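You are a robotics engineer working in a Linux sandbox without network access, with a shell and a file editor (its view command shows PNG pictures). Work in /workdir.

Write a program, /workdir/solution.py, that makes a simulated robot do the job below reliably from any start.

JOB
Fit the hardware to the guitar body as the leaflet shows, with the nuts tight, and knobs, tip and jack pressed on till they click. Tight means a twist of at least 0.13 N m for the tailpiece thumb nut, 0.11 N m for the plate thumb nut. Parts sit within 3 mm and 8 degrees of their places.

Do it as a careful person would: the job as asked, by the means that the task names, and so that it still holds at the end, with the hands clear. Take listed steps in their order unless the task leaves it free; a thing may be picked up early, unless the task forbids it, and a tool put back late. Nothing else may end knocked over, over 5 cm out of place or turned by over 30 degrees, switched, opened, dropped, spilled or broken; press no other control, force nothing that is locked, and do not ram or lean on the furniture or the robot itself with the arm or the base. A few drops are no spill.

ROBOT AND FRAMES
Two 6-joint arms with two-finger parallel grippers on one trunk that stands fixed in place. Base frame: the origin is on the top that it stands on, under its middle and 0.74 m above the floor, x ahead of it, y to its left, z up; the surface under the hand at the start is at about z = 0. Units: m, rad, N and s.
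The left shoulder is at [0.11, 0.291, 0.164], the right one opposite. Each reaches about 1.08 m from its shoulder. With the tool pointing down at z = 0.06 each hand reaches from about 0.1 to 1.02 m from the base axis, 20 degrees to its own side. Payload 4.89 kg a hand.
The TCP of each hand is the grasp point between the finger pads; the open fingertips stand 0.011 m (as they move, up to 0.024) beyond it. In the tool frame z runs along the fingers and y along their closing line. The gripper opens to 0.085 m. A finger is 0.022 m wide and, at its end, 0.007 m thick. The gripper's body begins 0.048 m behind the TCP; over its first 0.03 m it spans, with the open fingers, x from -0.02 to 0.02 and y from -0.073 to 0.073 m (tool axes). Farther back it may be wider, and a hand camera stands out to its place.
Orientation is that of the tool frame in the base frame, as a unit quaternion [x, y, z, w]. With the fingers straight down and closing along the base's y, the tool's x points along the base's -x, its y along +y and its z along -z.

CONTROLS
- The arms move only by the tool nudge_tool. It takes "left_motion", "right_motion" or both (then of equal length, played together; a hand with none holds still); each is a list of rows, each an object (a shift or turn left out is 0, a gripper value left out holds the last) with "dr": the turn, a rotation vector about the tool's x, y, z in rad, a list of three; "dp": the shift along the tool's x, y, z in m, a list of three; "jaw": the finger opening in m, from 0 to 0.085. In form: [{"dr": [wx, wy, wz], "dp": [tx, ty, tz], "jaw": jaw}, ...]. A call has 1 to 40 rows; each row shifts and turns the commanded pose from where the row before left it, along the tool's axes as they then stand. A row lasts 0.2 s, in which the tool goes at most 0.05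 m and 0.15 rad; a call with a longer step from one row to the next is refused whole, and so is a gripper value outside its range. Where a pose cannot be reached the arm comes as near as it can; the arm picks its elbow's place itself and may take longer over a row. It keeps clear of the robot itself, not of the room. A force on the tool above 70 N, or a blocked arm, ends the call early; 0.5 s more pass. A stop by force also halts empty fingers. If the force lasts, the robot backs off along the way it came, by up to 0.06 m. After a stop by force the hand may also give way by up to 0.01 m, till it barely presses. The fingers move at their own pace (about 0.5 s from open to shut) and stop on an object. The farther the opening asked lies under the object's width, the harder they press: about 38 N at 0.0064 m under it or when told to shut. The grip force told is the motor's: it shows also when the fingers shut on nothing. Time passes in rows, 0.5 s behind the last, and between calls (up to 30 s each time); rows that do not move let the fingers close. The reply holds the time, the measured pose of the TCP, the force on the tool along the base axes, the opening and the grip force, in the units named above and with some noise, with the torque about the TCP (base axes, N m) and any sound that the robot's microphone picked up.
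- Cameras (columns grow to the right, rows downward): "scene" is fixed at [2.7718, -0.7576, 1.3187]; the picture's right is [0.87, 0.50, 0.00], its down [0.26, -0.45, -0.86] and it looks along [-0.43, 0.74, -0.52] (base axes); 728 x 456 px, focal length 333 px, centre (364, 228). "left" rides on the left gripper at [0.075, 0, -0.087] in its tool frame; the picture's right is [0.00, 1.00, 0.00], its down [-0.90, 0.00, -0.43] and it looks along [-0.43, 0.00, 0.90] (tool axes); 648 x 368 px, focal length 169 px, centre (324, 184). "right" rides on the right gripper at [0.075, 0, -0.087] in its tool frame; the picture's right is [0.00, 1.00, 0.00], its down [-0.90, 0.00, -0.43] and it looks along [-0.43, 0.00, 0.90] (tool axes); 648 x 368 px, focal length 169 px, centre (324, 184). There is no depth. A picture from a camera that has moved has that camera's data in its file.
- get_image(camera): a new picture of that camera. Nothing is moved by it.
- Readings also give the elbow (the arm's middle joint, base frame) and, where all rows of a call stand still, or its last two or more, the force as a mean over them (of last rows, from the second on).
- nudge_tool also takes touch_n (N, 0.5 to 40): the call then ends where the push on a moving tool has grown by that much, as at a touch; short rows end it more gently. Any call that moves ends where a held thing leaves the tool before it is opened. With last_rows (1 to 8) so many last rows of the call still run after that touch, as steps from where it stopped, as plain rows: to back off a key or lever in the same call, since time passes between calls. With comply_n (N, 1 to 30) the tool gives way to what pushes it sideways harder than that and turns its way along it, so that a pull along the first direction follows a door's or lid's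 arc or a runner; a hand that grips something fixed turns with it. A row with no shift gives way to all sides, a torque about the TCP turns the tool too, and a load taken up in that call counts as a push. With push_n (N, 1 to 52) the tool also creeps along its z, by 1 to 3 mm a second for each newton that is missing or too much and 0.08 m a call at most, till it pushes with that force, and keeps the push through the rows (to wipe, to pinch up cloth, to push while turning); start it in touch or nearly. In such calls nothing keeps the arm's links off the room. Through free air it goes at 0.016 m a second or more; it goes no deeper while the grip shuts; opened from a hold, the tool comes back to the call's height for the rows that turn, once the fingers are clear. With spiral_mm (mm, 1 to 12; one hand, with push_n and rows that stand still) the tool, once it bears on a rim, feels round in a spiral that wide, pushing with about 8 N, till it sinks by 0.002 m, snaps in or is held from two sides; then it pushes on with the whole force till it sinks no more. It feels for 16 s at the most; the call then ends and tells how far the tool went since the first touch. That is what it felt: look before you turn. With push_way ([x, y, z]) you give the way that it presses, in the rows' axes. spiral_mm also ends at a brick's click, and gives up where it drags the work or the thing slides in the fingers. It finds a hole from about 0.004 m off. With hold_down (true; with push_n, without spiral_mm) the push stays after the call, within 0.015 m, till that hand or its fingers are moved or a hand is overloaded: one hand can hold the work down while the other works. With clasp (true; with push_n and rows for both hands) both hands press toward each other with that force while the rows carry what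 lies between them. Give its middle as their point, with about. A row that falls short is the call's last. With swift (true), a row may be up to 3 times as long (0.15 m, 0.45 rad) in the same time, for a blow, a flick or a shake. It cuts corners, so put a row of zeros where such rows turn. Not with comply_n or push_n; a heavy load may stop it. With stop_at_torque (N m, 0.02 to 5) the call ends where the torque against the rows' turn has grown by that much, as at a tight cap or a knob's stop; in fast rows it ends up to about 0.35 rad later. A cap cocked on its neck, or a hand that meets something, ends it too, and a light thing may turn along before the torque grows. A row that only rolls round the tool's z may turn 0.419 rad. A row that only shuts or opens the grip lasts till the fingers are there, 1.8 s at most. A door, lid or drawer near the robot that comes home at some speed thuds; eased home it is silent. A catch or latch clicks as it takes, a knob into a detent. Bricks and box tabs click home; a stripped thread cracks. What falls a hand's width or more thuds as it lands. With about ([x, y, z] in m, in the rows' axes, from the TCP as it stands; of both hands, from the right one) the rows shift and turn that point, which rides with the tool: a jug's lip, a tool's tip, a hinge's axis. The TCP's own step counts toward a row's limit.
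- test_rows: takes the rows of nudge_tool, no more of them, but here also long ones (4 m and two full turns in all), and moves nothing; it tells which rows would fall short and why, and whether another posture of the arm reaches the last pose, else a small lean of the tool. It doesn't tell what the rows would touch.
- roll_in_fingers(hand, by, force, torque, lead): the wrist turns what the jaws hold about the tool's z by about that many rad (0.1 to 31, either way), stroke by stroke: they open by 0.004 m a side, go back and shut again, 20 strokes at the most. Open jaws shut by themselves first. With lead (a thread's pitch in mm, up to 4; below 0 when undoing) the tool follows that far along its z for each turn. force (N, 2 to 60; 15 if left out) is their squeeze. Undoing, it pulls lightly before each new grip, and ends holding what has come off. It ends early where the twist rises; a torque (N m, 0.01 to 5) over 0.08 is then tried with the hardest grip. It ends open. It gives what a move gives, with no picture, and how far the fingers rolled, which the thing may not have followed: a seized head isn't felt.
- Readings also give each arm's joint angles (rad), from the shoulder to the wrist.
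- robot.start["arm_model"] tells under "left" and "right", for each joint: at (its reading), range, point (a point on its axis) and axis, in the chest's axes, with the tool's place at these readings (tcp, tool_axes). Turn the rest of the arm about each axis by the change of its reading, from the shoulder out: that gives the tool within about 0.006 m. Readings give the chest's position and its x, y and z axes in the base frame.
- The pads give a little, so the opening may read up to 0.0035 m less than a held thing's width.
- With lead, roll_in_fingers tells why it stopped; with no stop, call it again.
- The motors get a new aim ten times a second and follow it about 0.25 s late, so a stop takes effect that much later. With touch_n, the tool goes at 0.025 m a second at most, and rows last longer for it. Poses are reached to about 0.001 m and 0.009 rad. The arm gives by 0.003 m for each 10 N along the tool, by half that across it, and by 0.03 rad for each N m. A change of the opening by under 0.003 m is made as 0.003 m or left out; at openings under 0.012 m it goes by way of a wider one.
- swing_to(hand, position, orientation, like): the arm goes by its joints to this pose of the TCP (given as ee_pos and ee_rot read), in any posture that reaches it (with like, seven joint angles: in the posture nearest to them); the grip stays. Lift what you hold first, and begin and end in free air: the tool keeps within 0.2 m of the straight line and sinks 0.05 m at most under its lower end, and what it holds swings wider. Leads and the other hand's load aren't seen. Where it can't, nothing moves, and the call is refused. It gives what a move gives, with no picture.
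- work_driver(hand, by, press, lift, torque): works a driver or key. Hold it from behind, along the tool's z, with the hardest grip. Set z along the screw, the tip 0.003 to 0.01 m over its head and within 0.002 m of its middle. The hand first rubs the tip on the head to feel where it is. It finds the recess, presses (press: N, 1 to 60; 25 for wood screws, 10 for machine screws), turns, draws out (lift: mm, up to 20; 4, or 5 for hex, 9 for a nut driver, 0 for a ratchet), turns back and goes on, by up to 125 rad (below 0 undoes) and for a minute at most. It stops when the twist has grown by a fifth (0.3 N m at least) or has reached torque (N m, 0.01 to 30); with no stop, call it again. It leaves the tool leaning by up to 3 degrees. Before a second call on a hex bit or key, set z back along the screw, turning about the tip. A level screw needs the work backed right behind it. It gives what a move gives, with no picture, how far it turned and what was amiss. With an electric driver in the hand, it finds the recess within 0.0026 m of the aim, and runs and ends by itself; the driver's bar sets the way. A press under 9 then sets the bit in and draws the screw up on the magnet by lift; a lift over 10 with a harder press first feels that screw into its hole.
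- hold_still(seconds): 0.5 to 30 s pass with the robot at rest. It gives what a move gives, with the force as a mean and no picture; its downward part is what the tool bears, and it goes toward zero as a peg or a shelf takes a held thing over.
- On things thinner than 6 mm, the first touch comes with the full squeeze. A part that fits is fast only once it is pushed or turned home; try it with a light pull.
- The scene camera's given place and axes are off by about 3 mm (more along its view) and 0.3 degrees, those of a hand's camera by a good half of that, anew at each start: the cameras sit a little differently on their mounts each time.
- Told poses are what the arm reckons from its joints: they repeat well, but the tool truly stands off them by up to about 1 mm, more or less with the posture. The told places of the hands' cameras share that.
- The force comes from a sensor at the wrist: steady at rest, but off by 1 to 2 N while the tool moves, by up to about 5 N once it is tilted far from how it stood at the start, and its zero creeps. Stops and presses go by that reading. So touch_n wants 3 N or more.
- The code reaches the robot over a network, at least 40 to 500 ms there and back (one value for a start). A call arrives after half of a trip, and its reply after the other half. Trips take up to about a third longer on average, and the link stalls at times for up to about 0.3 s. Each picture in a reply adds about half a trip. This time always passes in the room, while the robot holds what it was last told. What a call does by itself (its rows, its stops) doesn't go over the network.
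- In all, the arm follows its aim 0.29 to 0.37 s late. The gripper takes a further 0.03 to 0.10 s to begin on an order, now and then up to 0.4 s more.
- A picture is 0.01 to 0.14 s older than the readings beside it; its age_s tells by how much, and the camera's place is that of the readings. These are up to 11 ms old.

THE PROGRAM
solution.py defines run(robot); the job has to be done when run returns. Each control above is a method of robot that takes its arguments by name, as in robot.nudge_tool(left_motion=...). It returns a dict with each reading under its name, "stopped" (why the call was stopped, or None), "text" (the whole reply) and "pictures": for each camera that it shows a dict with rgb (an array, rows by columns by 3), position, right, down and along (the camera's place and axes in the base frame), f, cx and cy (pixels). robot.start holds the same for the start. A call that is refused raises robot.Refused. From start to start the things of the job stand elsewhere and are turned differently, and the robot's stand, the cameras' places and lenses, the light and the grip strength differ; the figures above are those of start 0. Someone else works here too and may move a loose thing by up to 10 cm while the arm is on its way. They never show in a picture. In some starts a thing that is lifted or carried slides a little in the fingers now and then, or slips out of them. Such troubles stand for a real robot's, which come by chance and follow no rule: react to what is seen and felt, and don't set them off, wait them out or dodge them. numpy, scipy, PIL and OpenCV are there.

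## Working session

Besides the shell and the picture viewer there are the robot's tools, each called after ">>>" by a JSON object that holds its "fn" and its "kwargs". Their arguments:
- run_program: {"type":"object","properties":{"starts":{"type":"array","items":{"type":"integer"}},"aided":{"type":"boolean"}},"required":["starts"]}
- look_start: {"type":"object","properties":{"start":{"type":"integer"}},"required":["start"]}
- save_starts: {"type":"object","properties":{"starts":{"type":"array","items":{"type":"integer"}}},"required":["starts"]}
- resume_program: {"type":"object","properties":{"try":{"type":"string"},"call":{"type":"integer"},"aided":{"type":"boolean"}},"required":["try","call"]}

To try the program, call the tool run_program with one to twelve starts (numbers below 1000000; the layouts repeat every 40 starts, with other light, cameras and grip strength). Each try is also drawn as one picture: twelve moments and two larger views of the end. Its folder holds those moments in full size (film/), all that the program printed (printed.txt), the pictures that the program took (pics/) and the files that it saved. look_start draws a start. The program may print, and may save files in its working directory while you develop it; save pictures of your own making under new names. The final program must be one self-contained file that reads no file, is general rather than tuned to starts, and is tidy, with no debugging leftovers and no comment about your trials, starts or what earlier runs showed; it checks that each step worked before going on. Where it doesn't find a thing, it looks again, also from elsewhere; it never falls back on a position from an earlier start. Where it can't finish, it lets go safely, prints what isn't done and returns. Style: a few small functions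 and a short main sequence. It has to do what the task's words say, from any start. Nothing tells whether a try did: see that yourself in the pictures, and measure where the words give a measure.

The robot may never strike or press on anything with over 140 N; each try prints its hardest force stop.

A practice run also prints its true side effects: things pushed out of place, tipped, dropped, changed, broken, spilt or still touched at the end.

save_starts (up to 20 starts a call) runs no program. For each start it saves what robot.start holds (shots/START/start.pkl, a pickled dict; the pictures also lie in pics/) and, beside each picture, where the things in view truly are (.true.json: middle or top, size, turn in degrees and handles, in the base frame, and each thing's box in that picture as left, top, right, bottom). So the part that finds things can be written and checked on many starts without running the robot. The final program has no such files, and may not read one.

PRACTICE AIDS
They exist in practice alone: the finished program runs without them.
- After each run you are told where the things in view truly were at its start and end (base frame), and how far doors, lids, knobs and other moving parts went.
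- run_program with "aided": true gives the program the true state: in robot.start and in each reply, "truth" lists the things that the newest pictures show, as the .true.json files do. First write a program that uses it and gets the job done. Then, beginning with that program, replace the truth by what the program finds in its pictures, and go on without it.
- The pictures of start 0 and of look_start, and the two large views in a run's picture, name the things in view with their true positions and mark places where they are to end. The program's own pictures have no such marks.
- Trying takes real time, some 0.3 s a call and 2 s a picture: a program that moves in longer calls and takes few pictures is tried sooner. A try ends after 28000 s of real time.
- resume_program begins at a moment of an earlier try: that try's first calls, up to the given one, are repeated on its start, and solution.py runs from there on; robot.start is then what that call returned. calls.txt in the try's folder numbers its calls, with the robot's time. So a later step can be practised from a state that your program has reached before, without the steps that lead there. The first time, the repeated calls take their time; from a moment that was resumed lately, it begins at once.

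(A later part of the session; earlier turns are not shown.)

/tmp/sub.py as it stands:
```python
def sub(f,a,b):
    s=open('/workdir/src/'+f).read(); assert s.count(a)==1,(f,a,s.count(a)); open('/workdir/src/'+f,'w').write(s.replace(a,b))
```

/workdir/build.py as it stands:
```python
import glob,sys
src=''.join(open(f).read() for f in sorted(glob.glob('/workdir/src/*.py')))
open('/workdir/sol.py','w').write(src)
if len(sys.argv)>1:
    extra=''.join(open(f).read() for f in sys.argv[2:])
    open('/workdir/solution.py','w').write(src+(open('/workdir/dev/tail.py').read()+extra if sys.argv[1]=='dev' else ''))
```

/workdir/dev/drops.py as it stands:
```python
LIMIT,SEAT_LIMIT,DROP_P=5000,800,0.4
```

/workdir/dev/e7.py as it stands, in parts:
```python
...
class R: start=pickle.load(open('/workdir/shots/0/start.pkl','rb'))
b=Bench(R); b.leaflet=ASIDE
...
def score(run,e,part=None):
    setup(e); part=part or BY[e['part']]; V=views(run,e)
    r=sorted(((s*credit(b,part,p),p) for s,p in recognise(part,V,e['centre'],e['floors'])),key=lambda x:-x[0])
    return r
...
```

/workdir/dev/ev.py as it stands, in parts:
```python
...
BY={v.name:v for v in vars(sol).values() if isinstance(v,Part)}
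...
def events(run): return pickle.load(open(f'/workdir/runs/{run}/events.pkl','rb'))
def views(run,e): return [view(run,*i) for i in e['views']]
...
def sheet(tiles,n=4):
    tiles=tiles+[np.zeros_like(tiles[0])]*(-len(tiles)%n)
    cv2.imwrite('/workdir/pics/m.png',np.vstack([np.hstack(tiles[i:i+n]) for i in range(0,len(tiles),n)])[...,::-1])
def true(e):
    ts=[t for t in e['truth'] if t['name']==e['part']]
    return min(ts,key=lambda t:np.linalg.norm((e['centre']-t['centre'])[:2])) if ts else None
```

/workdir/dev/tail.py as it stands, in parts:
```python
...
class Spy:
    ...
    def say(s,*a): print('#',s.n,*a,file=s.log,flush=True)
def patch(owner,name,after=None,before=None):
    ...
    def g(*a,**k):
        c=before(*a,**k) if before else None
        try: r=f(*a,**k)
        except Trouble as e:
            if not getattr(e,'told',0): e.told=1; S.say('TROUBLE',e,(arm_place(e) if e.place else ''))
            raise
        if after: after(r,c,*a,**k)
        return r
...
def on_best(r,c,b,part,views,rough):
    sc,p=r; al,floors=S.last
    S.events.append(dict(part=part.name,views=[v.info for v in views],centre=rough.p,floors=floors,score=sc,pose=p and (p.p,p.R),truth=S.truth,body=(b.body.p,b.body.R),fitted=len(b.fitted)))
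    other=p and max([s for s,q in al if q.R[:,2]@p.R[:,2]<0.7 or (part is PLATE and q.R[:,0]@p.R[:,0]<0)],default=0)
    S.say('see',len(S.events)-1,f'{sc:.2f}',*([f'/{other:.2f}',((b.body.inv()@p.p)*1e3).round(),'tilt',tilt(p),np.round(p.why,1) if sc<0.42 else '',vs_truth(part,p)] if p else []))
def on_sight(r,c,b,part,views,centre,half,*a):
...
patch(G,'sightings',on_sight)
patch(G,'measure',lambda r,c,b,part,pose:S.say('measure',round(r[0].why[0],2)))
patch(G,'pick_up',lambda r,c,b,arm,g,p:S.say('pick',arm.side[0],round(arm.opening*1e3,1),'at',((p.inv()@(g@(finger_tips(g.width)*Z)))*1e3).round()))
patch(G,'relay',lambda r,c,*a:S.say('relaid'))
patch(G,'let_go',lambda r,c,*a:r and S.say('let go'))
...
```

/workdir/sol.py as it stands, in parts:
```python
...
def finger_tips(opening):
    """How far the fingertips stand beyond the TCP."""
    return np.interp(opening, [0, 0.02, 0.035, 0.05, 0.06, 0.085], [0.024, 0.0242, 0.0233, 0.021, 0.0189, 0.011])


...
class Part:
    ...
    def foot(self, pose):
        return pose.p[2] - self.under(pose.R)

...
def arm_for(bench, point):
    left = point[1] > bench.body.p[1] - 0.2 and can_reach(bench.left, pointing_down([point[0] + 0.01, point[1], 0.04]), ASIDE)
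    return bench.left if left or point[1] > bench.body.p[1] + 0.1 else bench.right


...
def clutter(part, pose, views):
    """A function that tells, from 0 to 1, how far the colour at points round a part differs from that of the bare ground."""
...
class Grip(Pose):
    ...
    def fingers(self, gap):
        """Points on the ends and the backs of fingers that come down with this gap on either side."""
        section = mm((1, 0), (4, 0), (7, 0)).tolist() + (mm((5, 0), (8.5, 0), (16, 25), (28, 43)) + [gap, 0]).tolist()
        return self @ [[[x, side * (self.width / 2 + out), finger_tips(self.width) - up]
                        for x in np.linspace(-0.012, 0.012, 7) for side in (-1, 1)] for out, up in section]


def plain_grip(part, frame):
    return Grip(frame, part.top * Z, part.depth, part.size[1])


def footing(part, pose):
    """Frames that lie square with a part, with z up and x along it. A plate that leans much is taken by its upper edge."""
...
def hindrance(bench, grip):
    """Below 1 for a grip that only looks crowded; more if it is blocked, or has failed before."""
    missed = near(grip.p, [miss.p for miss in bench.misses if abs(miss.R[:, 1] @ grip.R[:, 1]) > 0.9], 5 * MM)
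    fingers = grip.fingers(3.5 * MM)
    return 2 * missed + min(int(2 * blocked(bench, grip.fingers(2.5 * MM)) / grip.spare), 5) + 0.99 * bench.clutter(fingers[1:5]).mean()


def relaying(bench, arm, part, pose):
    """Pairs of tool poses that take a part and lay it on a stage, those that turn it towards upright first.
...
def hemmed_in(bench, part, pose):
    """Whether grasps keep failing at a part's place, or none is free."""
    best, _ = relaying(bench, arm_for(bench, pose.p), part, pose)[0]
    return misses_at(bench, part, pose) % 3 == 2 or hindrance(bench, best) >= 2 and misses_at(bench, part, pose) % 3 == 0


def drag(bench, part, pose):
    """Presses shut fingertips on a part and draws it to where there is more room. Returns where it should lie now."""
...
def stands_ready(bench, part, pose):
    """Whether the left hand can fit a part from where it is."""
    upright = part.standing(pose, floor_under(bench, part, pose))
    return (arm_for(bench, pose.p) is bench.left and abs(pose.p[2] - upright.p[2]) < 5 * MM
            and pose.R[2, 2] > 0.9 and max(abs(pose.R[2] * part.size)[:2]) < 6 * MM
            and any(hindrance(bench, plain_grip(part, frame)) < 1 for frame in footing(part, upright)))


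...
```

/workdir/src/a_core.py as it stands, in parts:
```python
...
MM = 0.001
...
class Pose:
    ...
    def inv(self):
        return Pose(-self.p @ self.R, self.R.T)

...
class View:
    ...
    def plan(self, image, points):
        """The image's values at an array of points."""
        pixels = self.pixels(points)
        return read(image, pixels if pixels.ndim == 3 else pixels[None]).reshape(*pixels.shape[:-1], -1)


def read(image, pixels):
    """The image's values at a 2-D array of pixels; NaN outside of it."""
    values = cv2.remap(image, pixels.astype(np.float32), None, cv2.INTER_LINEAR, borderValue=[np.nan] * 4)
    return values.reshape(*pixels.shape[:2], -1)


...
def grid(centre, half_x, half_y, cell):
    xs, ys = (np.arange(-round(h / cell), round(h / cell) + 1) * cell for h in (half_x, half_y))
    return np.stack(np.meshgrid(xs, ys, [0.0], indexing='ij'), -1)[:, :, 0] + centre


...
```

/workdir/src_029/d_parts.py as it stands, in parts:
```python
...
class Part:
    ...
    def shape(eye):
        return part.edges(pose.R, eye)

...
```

```bash
cd /workdir; cat dev/sub.py dev/ev.py dev/v2.py; python3 - <<'E'
s=open('dev/tail.py').read()
s=s.replace("round(r[0].why[0],2)","round(r.why[0],2)")
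s=s.replace("np.round(p.why,1) if sc<0.42 else ''","np.round(getattr(p,'why',0),1) if sc<0.42 else ''")
s=s.replace("patch(G,'relay',","patch(G,'drag',lambda r,c,b,part,p:S.say('dragged',((r.p-p.p)*1e3).round()))\npatch(G,'relay',")
s=s.replace("patch(G,'pick_up',lambda r,c,b,arm,g,p:S.say('pick',arm.side[0],round(arm.opening*1e3,1),'at',((p.inv()@(g@(finger_tips(g.width)*Z)))*1e3).round()))","patch(G,'pick_up',lambda r,c,b,arm,g,p:S.say('pick',arm.side[0],round(arm.opening*1e3,1),'at',((p.inv()@(g@(finger_tips(g.width)*Z)))*1e3).round(),*([f'h{c:.2f}'] if c>0.05 else [])),lambda b,arm,g,p:hindrance(b,g))")
open('dev/tail.py','w').write(s)
E
python3 build.py
```

```text
def sub(f,a,b):
    f='/workdir/src/'+f+'.py'*(not f.endswith('.py'))
    s=open(f).read(); assert s.count(a)==1,(f,a,s.count(a)); open(f,'w').write(s.replace(a,b))
def cut(f,a,b,new):
    "replaces from a up to (not including) b; b=None: to the end"
    f='/workdir/src/'+f+'.py'; s=open(f).read(); assert s.count(a)==1,(f,a,s.count(a)); i=s.index(a); j=s.index(b,i+1) if b else len(s)
    open(f,'w').write(s[:i]+new+s[j:])
import sys; sys.path.insert(0,'/workdir')
import pickle,json,warnings,glob,os; warnings.simplefilter('ignore')
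import sol; from sol import *
np.set_printoptions(suppress=True,precision=4,linewidth=220)
BY={v.name:v for v in vars(sol).values() if isinstance(v,Part)}
import functools
@functools.cache
def picmap(run):
    calls=[int(l.split()[0]) for l in open(f'/workdir/runs/{run}/log.txt') if ' picture ' in l and not l.startswith('#') and len(l.split())==3]
    files=sorted((f[:-5] for f in glob.glob(f'/workdir/runs/{run}/pics/*.json') if not os.path.basename(f).startswith('000') and 'true' not in f),key=lambda f:int(os.path.basename(f).split('_')[0]))
    return dict(zip(calls,files))
def picfile(run,call): return picmap(run)[call]
def view(run,n,side='left',mp=np.zeros(3),mR=np.eye(3),bal=np.ones(3),zero=0):
    b=picfile(run,n-1); d=json.load(open(b+'.json')); d['rgb']=cv2.imread(b+'.png')[...,::-1]
    return View(d,Pose(mp,mR),bal,zero)
def events(run): return pickle.load(open(f'/workdir/runs/{run}/events.pkl','rb'))
def views(run,e): return [view(run,*i) for i in e['views']]
def tile(v,centre,k,txt='',size=(320,200),part=None,p=None,gain=1):
    c=v.pixels(np.array(centre)); w,h=size
    im=cv2.warpAffine(np.clip(v.rgb*gain,0,255).astype(np.uint8),np.float32([[k,0,-k*c[0]+w/2],[0,k,-k*c[1]+h/2]]),size,flags=cv2.INTER_CUBIC)
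    if p is not None:
        for q in (v.pixels(part.edges(p.R,p.inv()@v.camera.p).moved(p).points)-c)*k+[w/2,h/2]: cv2.circle(im,tuple(np.round(q).astype(int)),0,(0,255,255),1)
    cv2.putText(im,txt,(2,12),0,0.4,(255,255,0),1); return im
def sheet(tiles,n=4):
    tiles=tiles+[np.zeros_like(tiles[0])]*(-len(tiles)%n)
    cv2.imwrite('/workdir/pics/m.png',np.vstack([np.hstack(tiles[i:i+n]) for i in range(0,len(tiles),n)])[...,::-1])
def true(e):
    ts=[t for t in e['truth'] if t['name']==e['part']]
    return min(ts,key=lambda t:np.linalg.norm((e['centre']-t['centre'])[:2])) if ts else None
# v2.py run:event[:k] ... : like v.py, but with the present code's best pose
from e7 import *
T=[]
for a in sys.argv[1:]:
    run,i,*k=a.split(':'); e=events(run)[int(i)]; part=BY[e['part']]; t=true(e); r=score(run,e); s,p=r[0]
    print(a,'true',t and (t['tilt'],t['centre'][2]),'floors',e['floors'],*[f"| {x:.2f} t{np.degrees(np.arccos(min(q.R[2,2],1))):.0f} z{q.p[2]*1e3:.1f} {np.round(q.why,2)}" for x,q in r[:1]+[y for y in r if abs(y[1].R[2]).max()>0.99999][:1]])
    for j,v in enumerate(views(run,e)[:2]):
        T.append(tile(v,p.p,float(k[0]) if k else 4 if part.round else 1.6,f"{a} {s:.2f} tt{t and t['tilt']}",part=part,p=p))
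sheet(T)
```

```bash
cd /workdir/dev; cat > t24.py <<'E'
# t24.py run:event ... : clutter map, chosen grip, drag plan
from e7 import *
import time
T=[]
class Stop(Exception): pass
for a in sys.argv[1:]:
    run,i,*k=a.split(':'); e=events(run)[int(i)]; part=BY[e['part']]; t=true(e); r=score(run,e); s,p=r[0]; V=views(run,e)
    b.clutter=clutter(part,p,V); b.misses=[]
    arm=arm_for(b,p.p)
    t0=time.process_time(); O=relaying(b,arm,part,p); t1=time.process_time()
    H=[round(hindrance(b,o[0]),2) for o in O]
    got={}
    def choose(arm,options): got['o']=options; raise Stop
    b.choose=choose
    try: drag(b,part,p)
    except Stop: pass
    t2=time.process_time()
    tips,end=got['o'][0]
    print(a,part.name,round(s,2),'tilt',round(np.degrees(np.arccos(min(p.R[2,2],1)))),t and t['tilt'],arm.side,'ready',stands_ready(b,part,p),'hemmed',hemmed_in(b,part,p),H[:8],'plain',[round(hindrance(b,plain_grip(part,f)),2) for f in footing(part,p)],'drag',((end.p-tips.p)*1e3).round(),f'{t1-t0:.1f}s {t2-t1:.1f}s')
    G=grid(p.p,0.075,0.075,0.5*MM); G[...,2]=part.foot(p)+5*MM
    im=np.nan_to_num(V[0].plan(V[0].rgb,G)); im2=np.nan_to_num(V[1].plan(V[1].rgb,G))
    od=b.clutter(G).reshape(G.shape[:2])
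    im=np.clip(im,0,255).astype(np.uint8).copy(); im2=np.clip(im2*(1-0.6*od[...,None])+od[...,None]*[150,0,150],0,255).astype(np.uint8).copy()
    px=lambda q:(int((q[1]-G[0,0,1])/0.0005),int((q[0]-G[0,0,0])/0.0005))
    for q in O[0][0].fingers(3.5*MM)[1:5].reshape(-1,3): cv2.circle(im2,px(q),1,(0,255,0),-1)
    cv2.arrowedLine(im,px(tips.p),px(end.p),(255,0,0),1)
    for q in tips.fingers(0)[:3].reshape(-1,3): cv2.circle(im,px(q),1,(0,255,0),-1)
    cv2.putText(im,a[4:],(2,12),0,0.4,(255,255,0),1)
    T+=[im,im2]
sheet(T)
E
OMP_NUM_THREADS=1 python3 t24.py 030_start36:31 030_start36:88 030_start31:31 030_start31:135 030_start1:31 030_start15:181 030_start33:186 030_start33:104
```

```text
030_start36:31 guitar bridge 0.29 tilt 0 0 right ready False hemmed False [np.float64(0.23), np.float64(0.23), np.float64(0.47), np.float64(0.47), np.float64(0.49), np.float64(0.49)] plain [np.float64(0.47), np.float64(0.47)] drag [  2. -12.   0.] 0.0s 0.1sTraceback (most recent call last):
  File "/workdir/dev/t24.py", line 22, in <module>
    od=b.clutter(G).reshape(G.shape[:2])
       ~~~~~~~~~^^^
  File "/workdir/sol.py", line 1073, in oddness
    colours, gaps = survey_points(points.reshape(-1, 3))
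                    ~~~~~~~~~~~~~^^^^^^^^^^^^^^^^^^^^^^^
  File "/workdir/sol.py", line 1067, in survey_points
    return np.array([view.plan(view.colours, points) for view in views]), (abs(frame @ points) - half)[:, :2].max(axis=1)
                     ~~~~~~~~~^^^^^^^^^^^^^^^^^^^^^^
  File "/workdir/sol.py", line 182, in plan
    return read(image, pixels if pixels.ndim == 3 else pixels[None]).reshape(*pixels.shape[:-1], -1)
           ~~~~^^^^^^^^^^^^^^^^^^^^^^^^^^^^^^^^^^^^^^^^^^^^^^^^^^^^^
  File "/workdir/sol.py", line 187, in read
    values = cv2.remap(image, pixels.astype(np.float32), None, cv2.INTER_LINEAR, borderValue=[np.nan] * 4)
cv2.error: OpenCV(4.12.0) /io/opencv/modules/imgproc/src/imgwarp.cpp:1713: error: (-215:Assertion failed) dst.cols < SHRT_MAX && dst.rows < SHRT_MAX && src.cols < SHRT_MAX && src.rows < SHRT_MAX in function 'remap'
```

```bash
cd /workdir/dev; sed -i 's/od=b.clutter(G).reshape(G.shape\[:2\])/od=np.vstack([b.clutter(g).reshape(-1,G.shape[1]) for g in np.array_split(G,6)])/; s/round(hindrance(b,o\[0\]),2)/round(float(hindrance(b,o[0])),2)/; s/round(hindrance(b,plain_grip(part,f)),2)/round(float(hindrance(b,plain_grip(part,f))),2)/' t24.py
OMP_NUM_THREADS=1 python3 t24.py 030_start36:31 030_start36:88 030_start31:31 030_start31:135 030_start1:31 030_start15:181 030_start33:186 030_start33:104
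```

```text
030_start36:31 guitar bridge 0.29 tilt 0 0 right ready False hemmed False [0.23, 0.23, 0.47, 0.47, 0.49, 0.49] plain [0.47, 0.47] drag [  2. -12.   0.] 0.0s 0.1s
030_start36:88 tailpiece thumb nut 0.39 tilt 90 90 left ready False hemmed False [0.09, 0.0, 0.09, 0.0, 0.38, 0.38, 0.49, 0.49] plain [5.49, 5.49, 0.08, 0.08] drag [ 23. -11.   0.] 0.0s 0.1s
030_start31:31 bridge collar 0.46 tilt 91 90 left ready False hemmed False [0.04, 0.04, 0.04, 0.05, 0.1, 0.1, 0.05, 0.19] plain [0.19, 0.19, 0.22, 0.22] drag [11.  4.  0.] 0.0s 0.1s
030_start31:135 guitar bridge 0.73 tilt 0 0 left ready True hemmed False [0.49, 0.49, 5.5, 5.5, 5.5, 5.5] plain [0.49, 0.49] drag [ -6. -10.   0.] 0.0s 0.1s
030_start1:31 tailpiece thumb nut 0.96 tilt 0 180 left ready True hemmed False [0.16, 0.33, 0.33, 0.42, 5.02, 5.01, 5.14, 5.15] plain [5.5, 5.44, 5.44, 5.27, 5.28, 0.16, 5.16, 5.14] drag [25.  0.  0.] 0.0s 0.1s
030_start15:181 control plate 0.43 tilt 45 50 left ready False hemmed False [0.24, 0.24, 0.25, 0.35, 0.35, 0.25, 0.39, 0.36] plain [5.46, 5.46] drag [-1. 25.  0.] 0.0s 0.1s
030_start33:186 control plate 0.22 tilt 145 138 left ready False hemmed False [0.0, 0.0, 0.0, 0.0, 0.0, 0.0, 0.0, 0.0] plain [5.02, 5.02] drag [-35. -28.   0.] 0.0s 0.2s
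030_start33:104 barrel jack 0.57 tilt 41 41 left ready False hemmed False [0.0, 0.0, 0.0, 0.0, 0.0, 0.0, 0.0, 0.0] plain [0.0, 0.0, 0.0, 0.0, 0.0, 0.0, 0.0, 0.0] drag [10.  6.  0.] 0.0s 0.1s
```

View /workdir/pics/m.png

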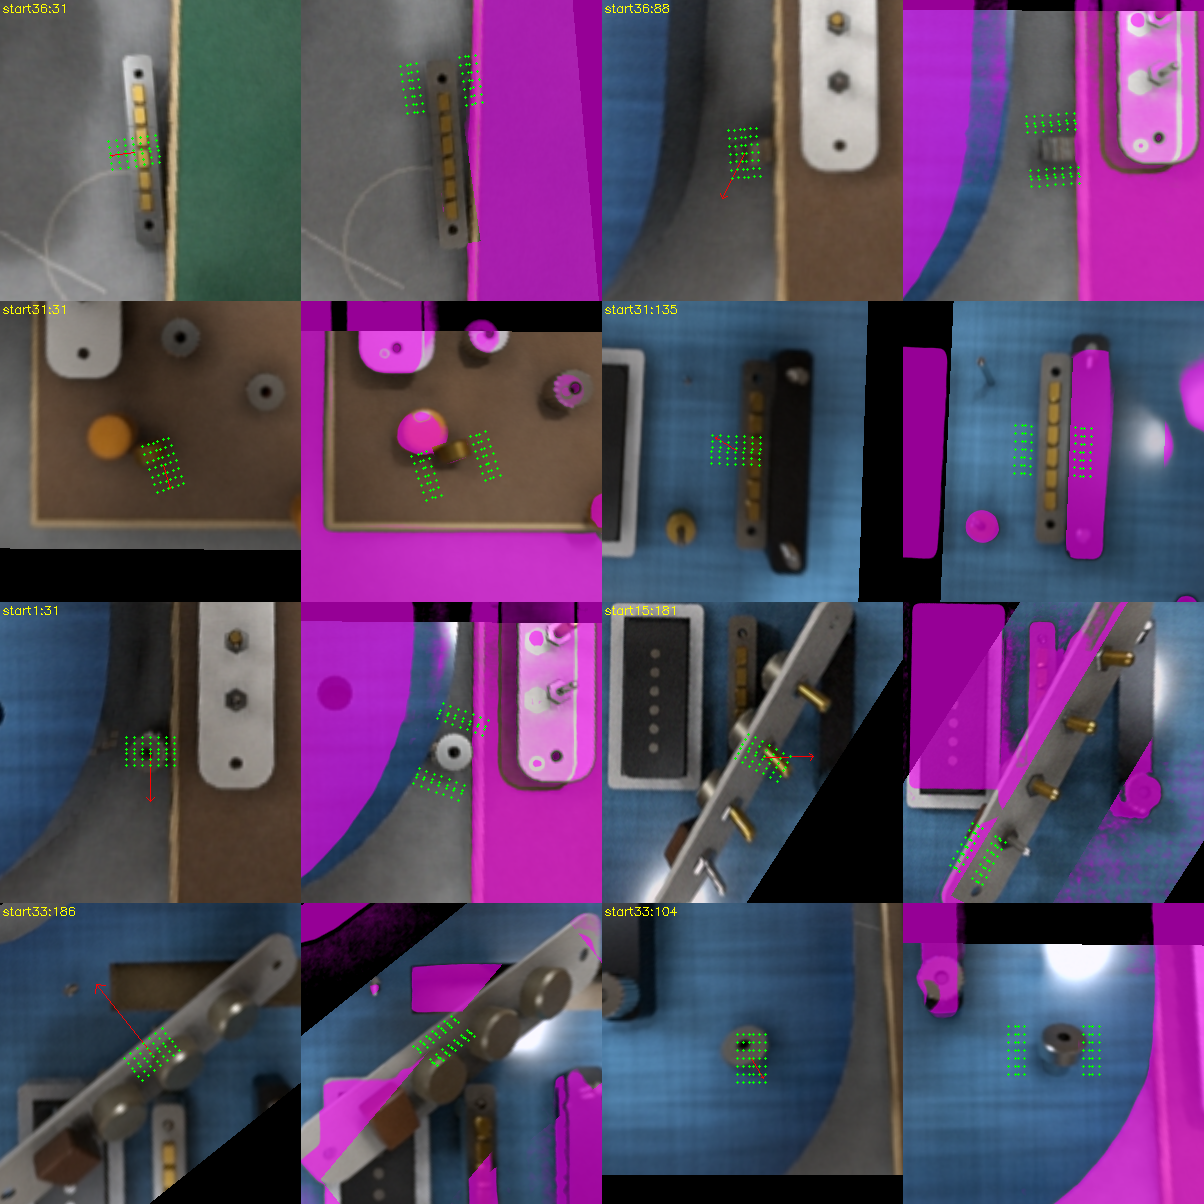

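```bash
cd /workdir; echo "LIMIT,SEAT_LIMIT,DROP_P=4300,800,0.17" > dev/drops.py; python3 build.py dev dev/drops.py; rm -rf src_031; cp -r src src_031; cd dev; (OMP_NUM_THREADS=1 nohup python3 e7.py 030_start1 029_start3 > /tmp/e7.out 2>&1 &)
```

```text
(no output)
```

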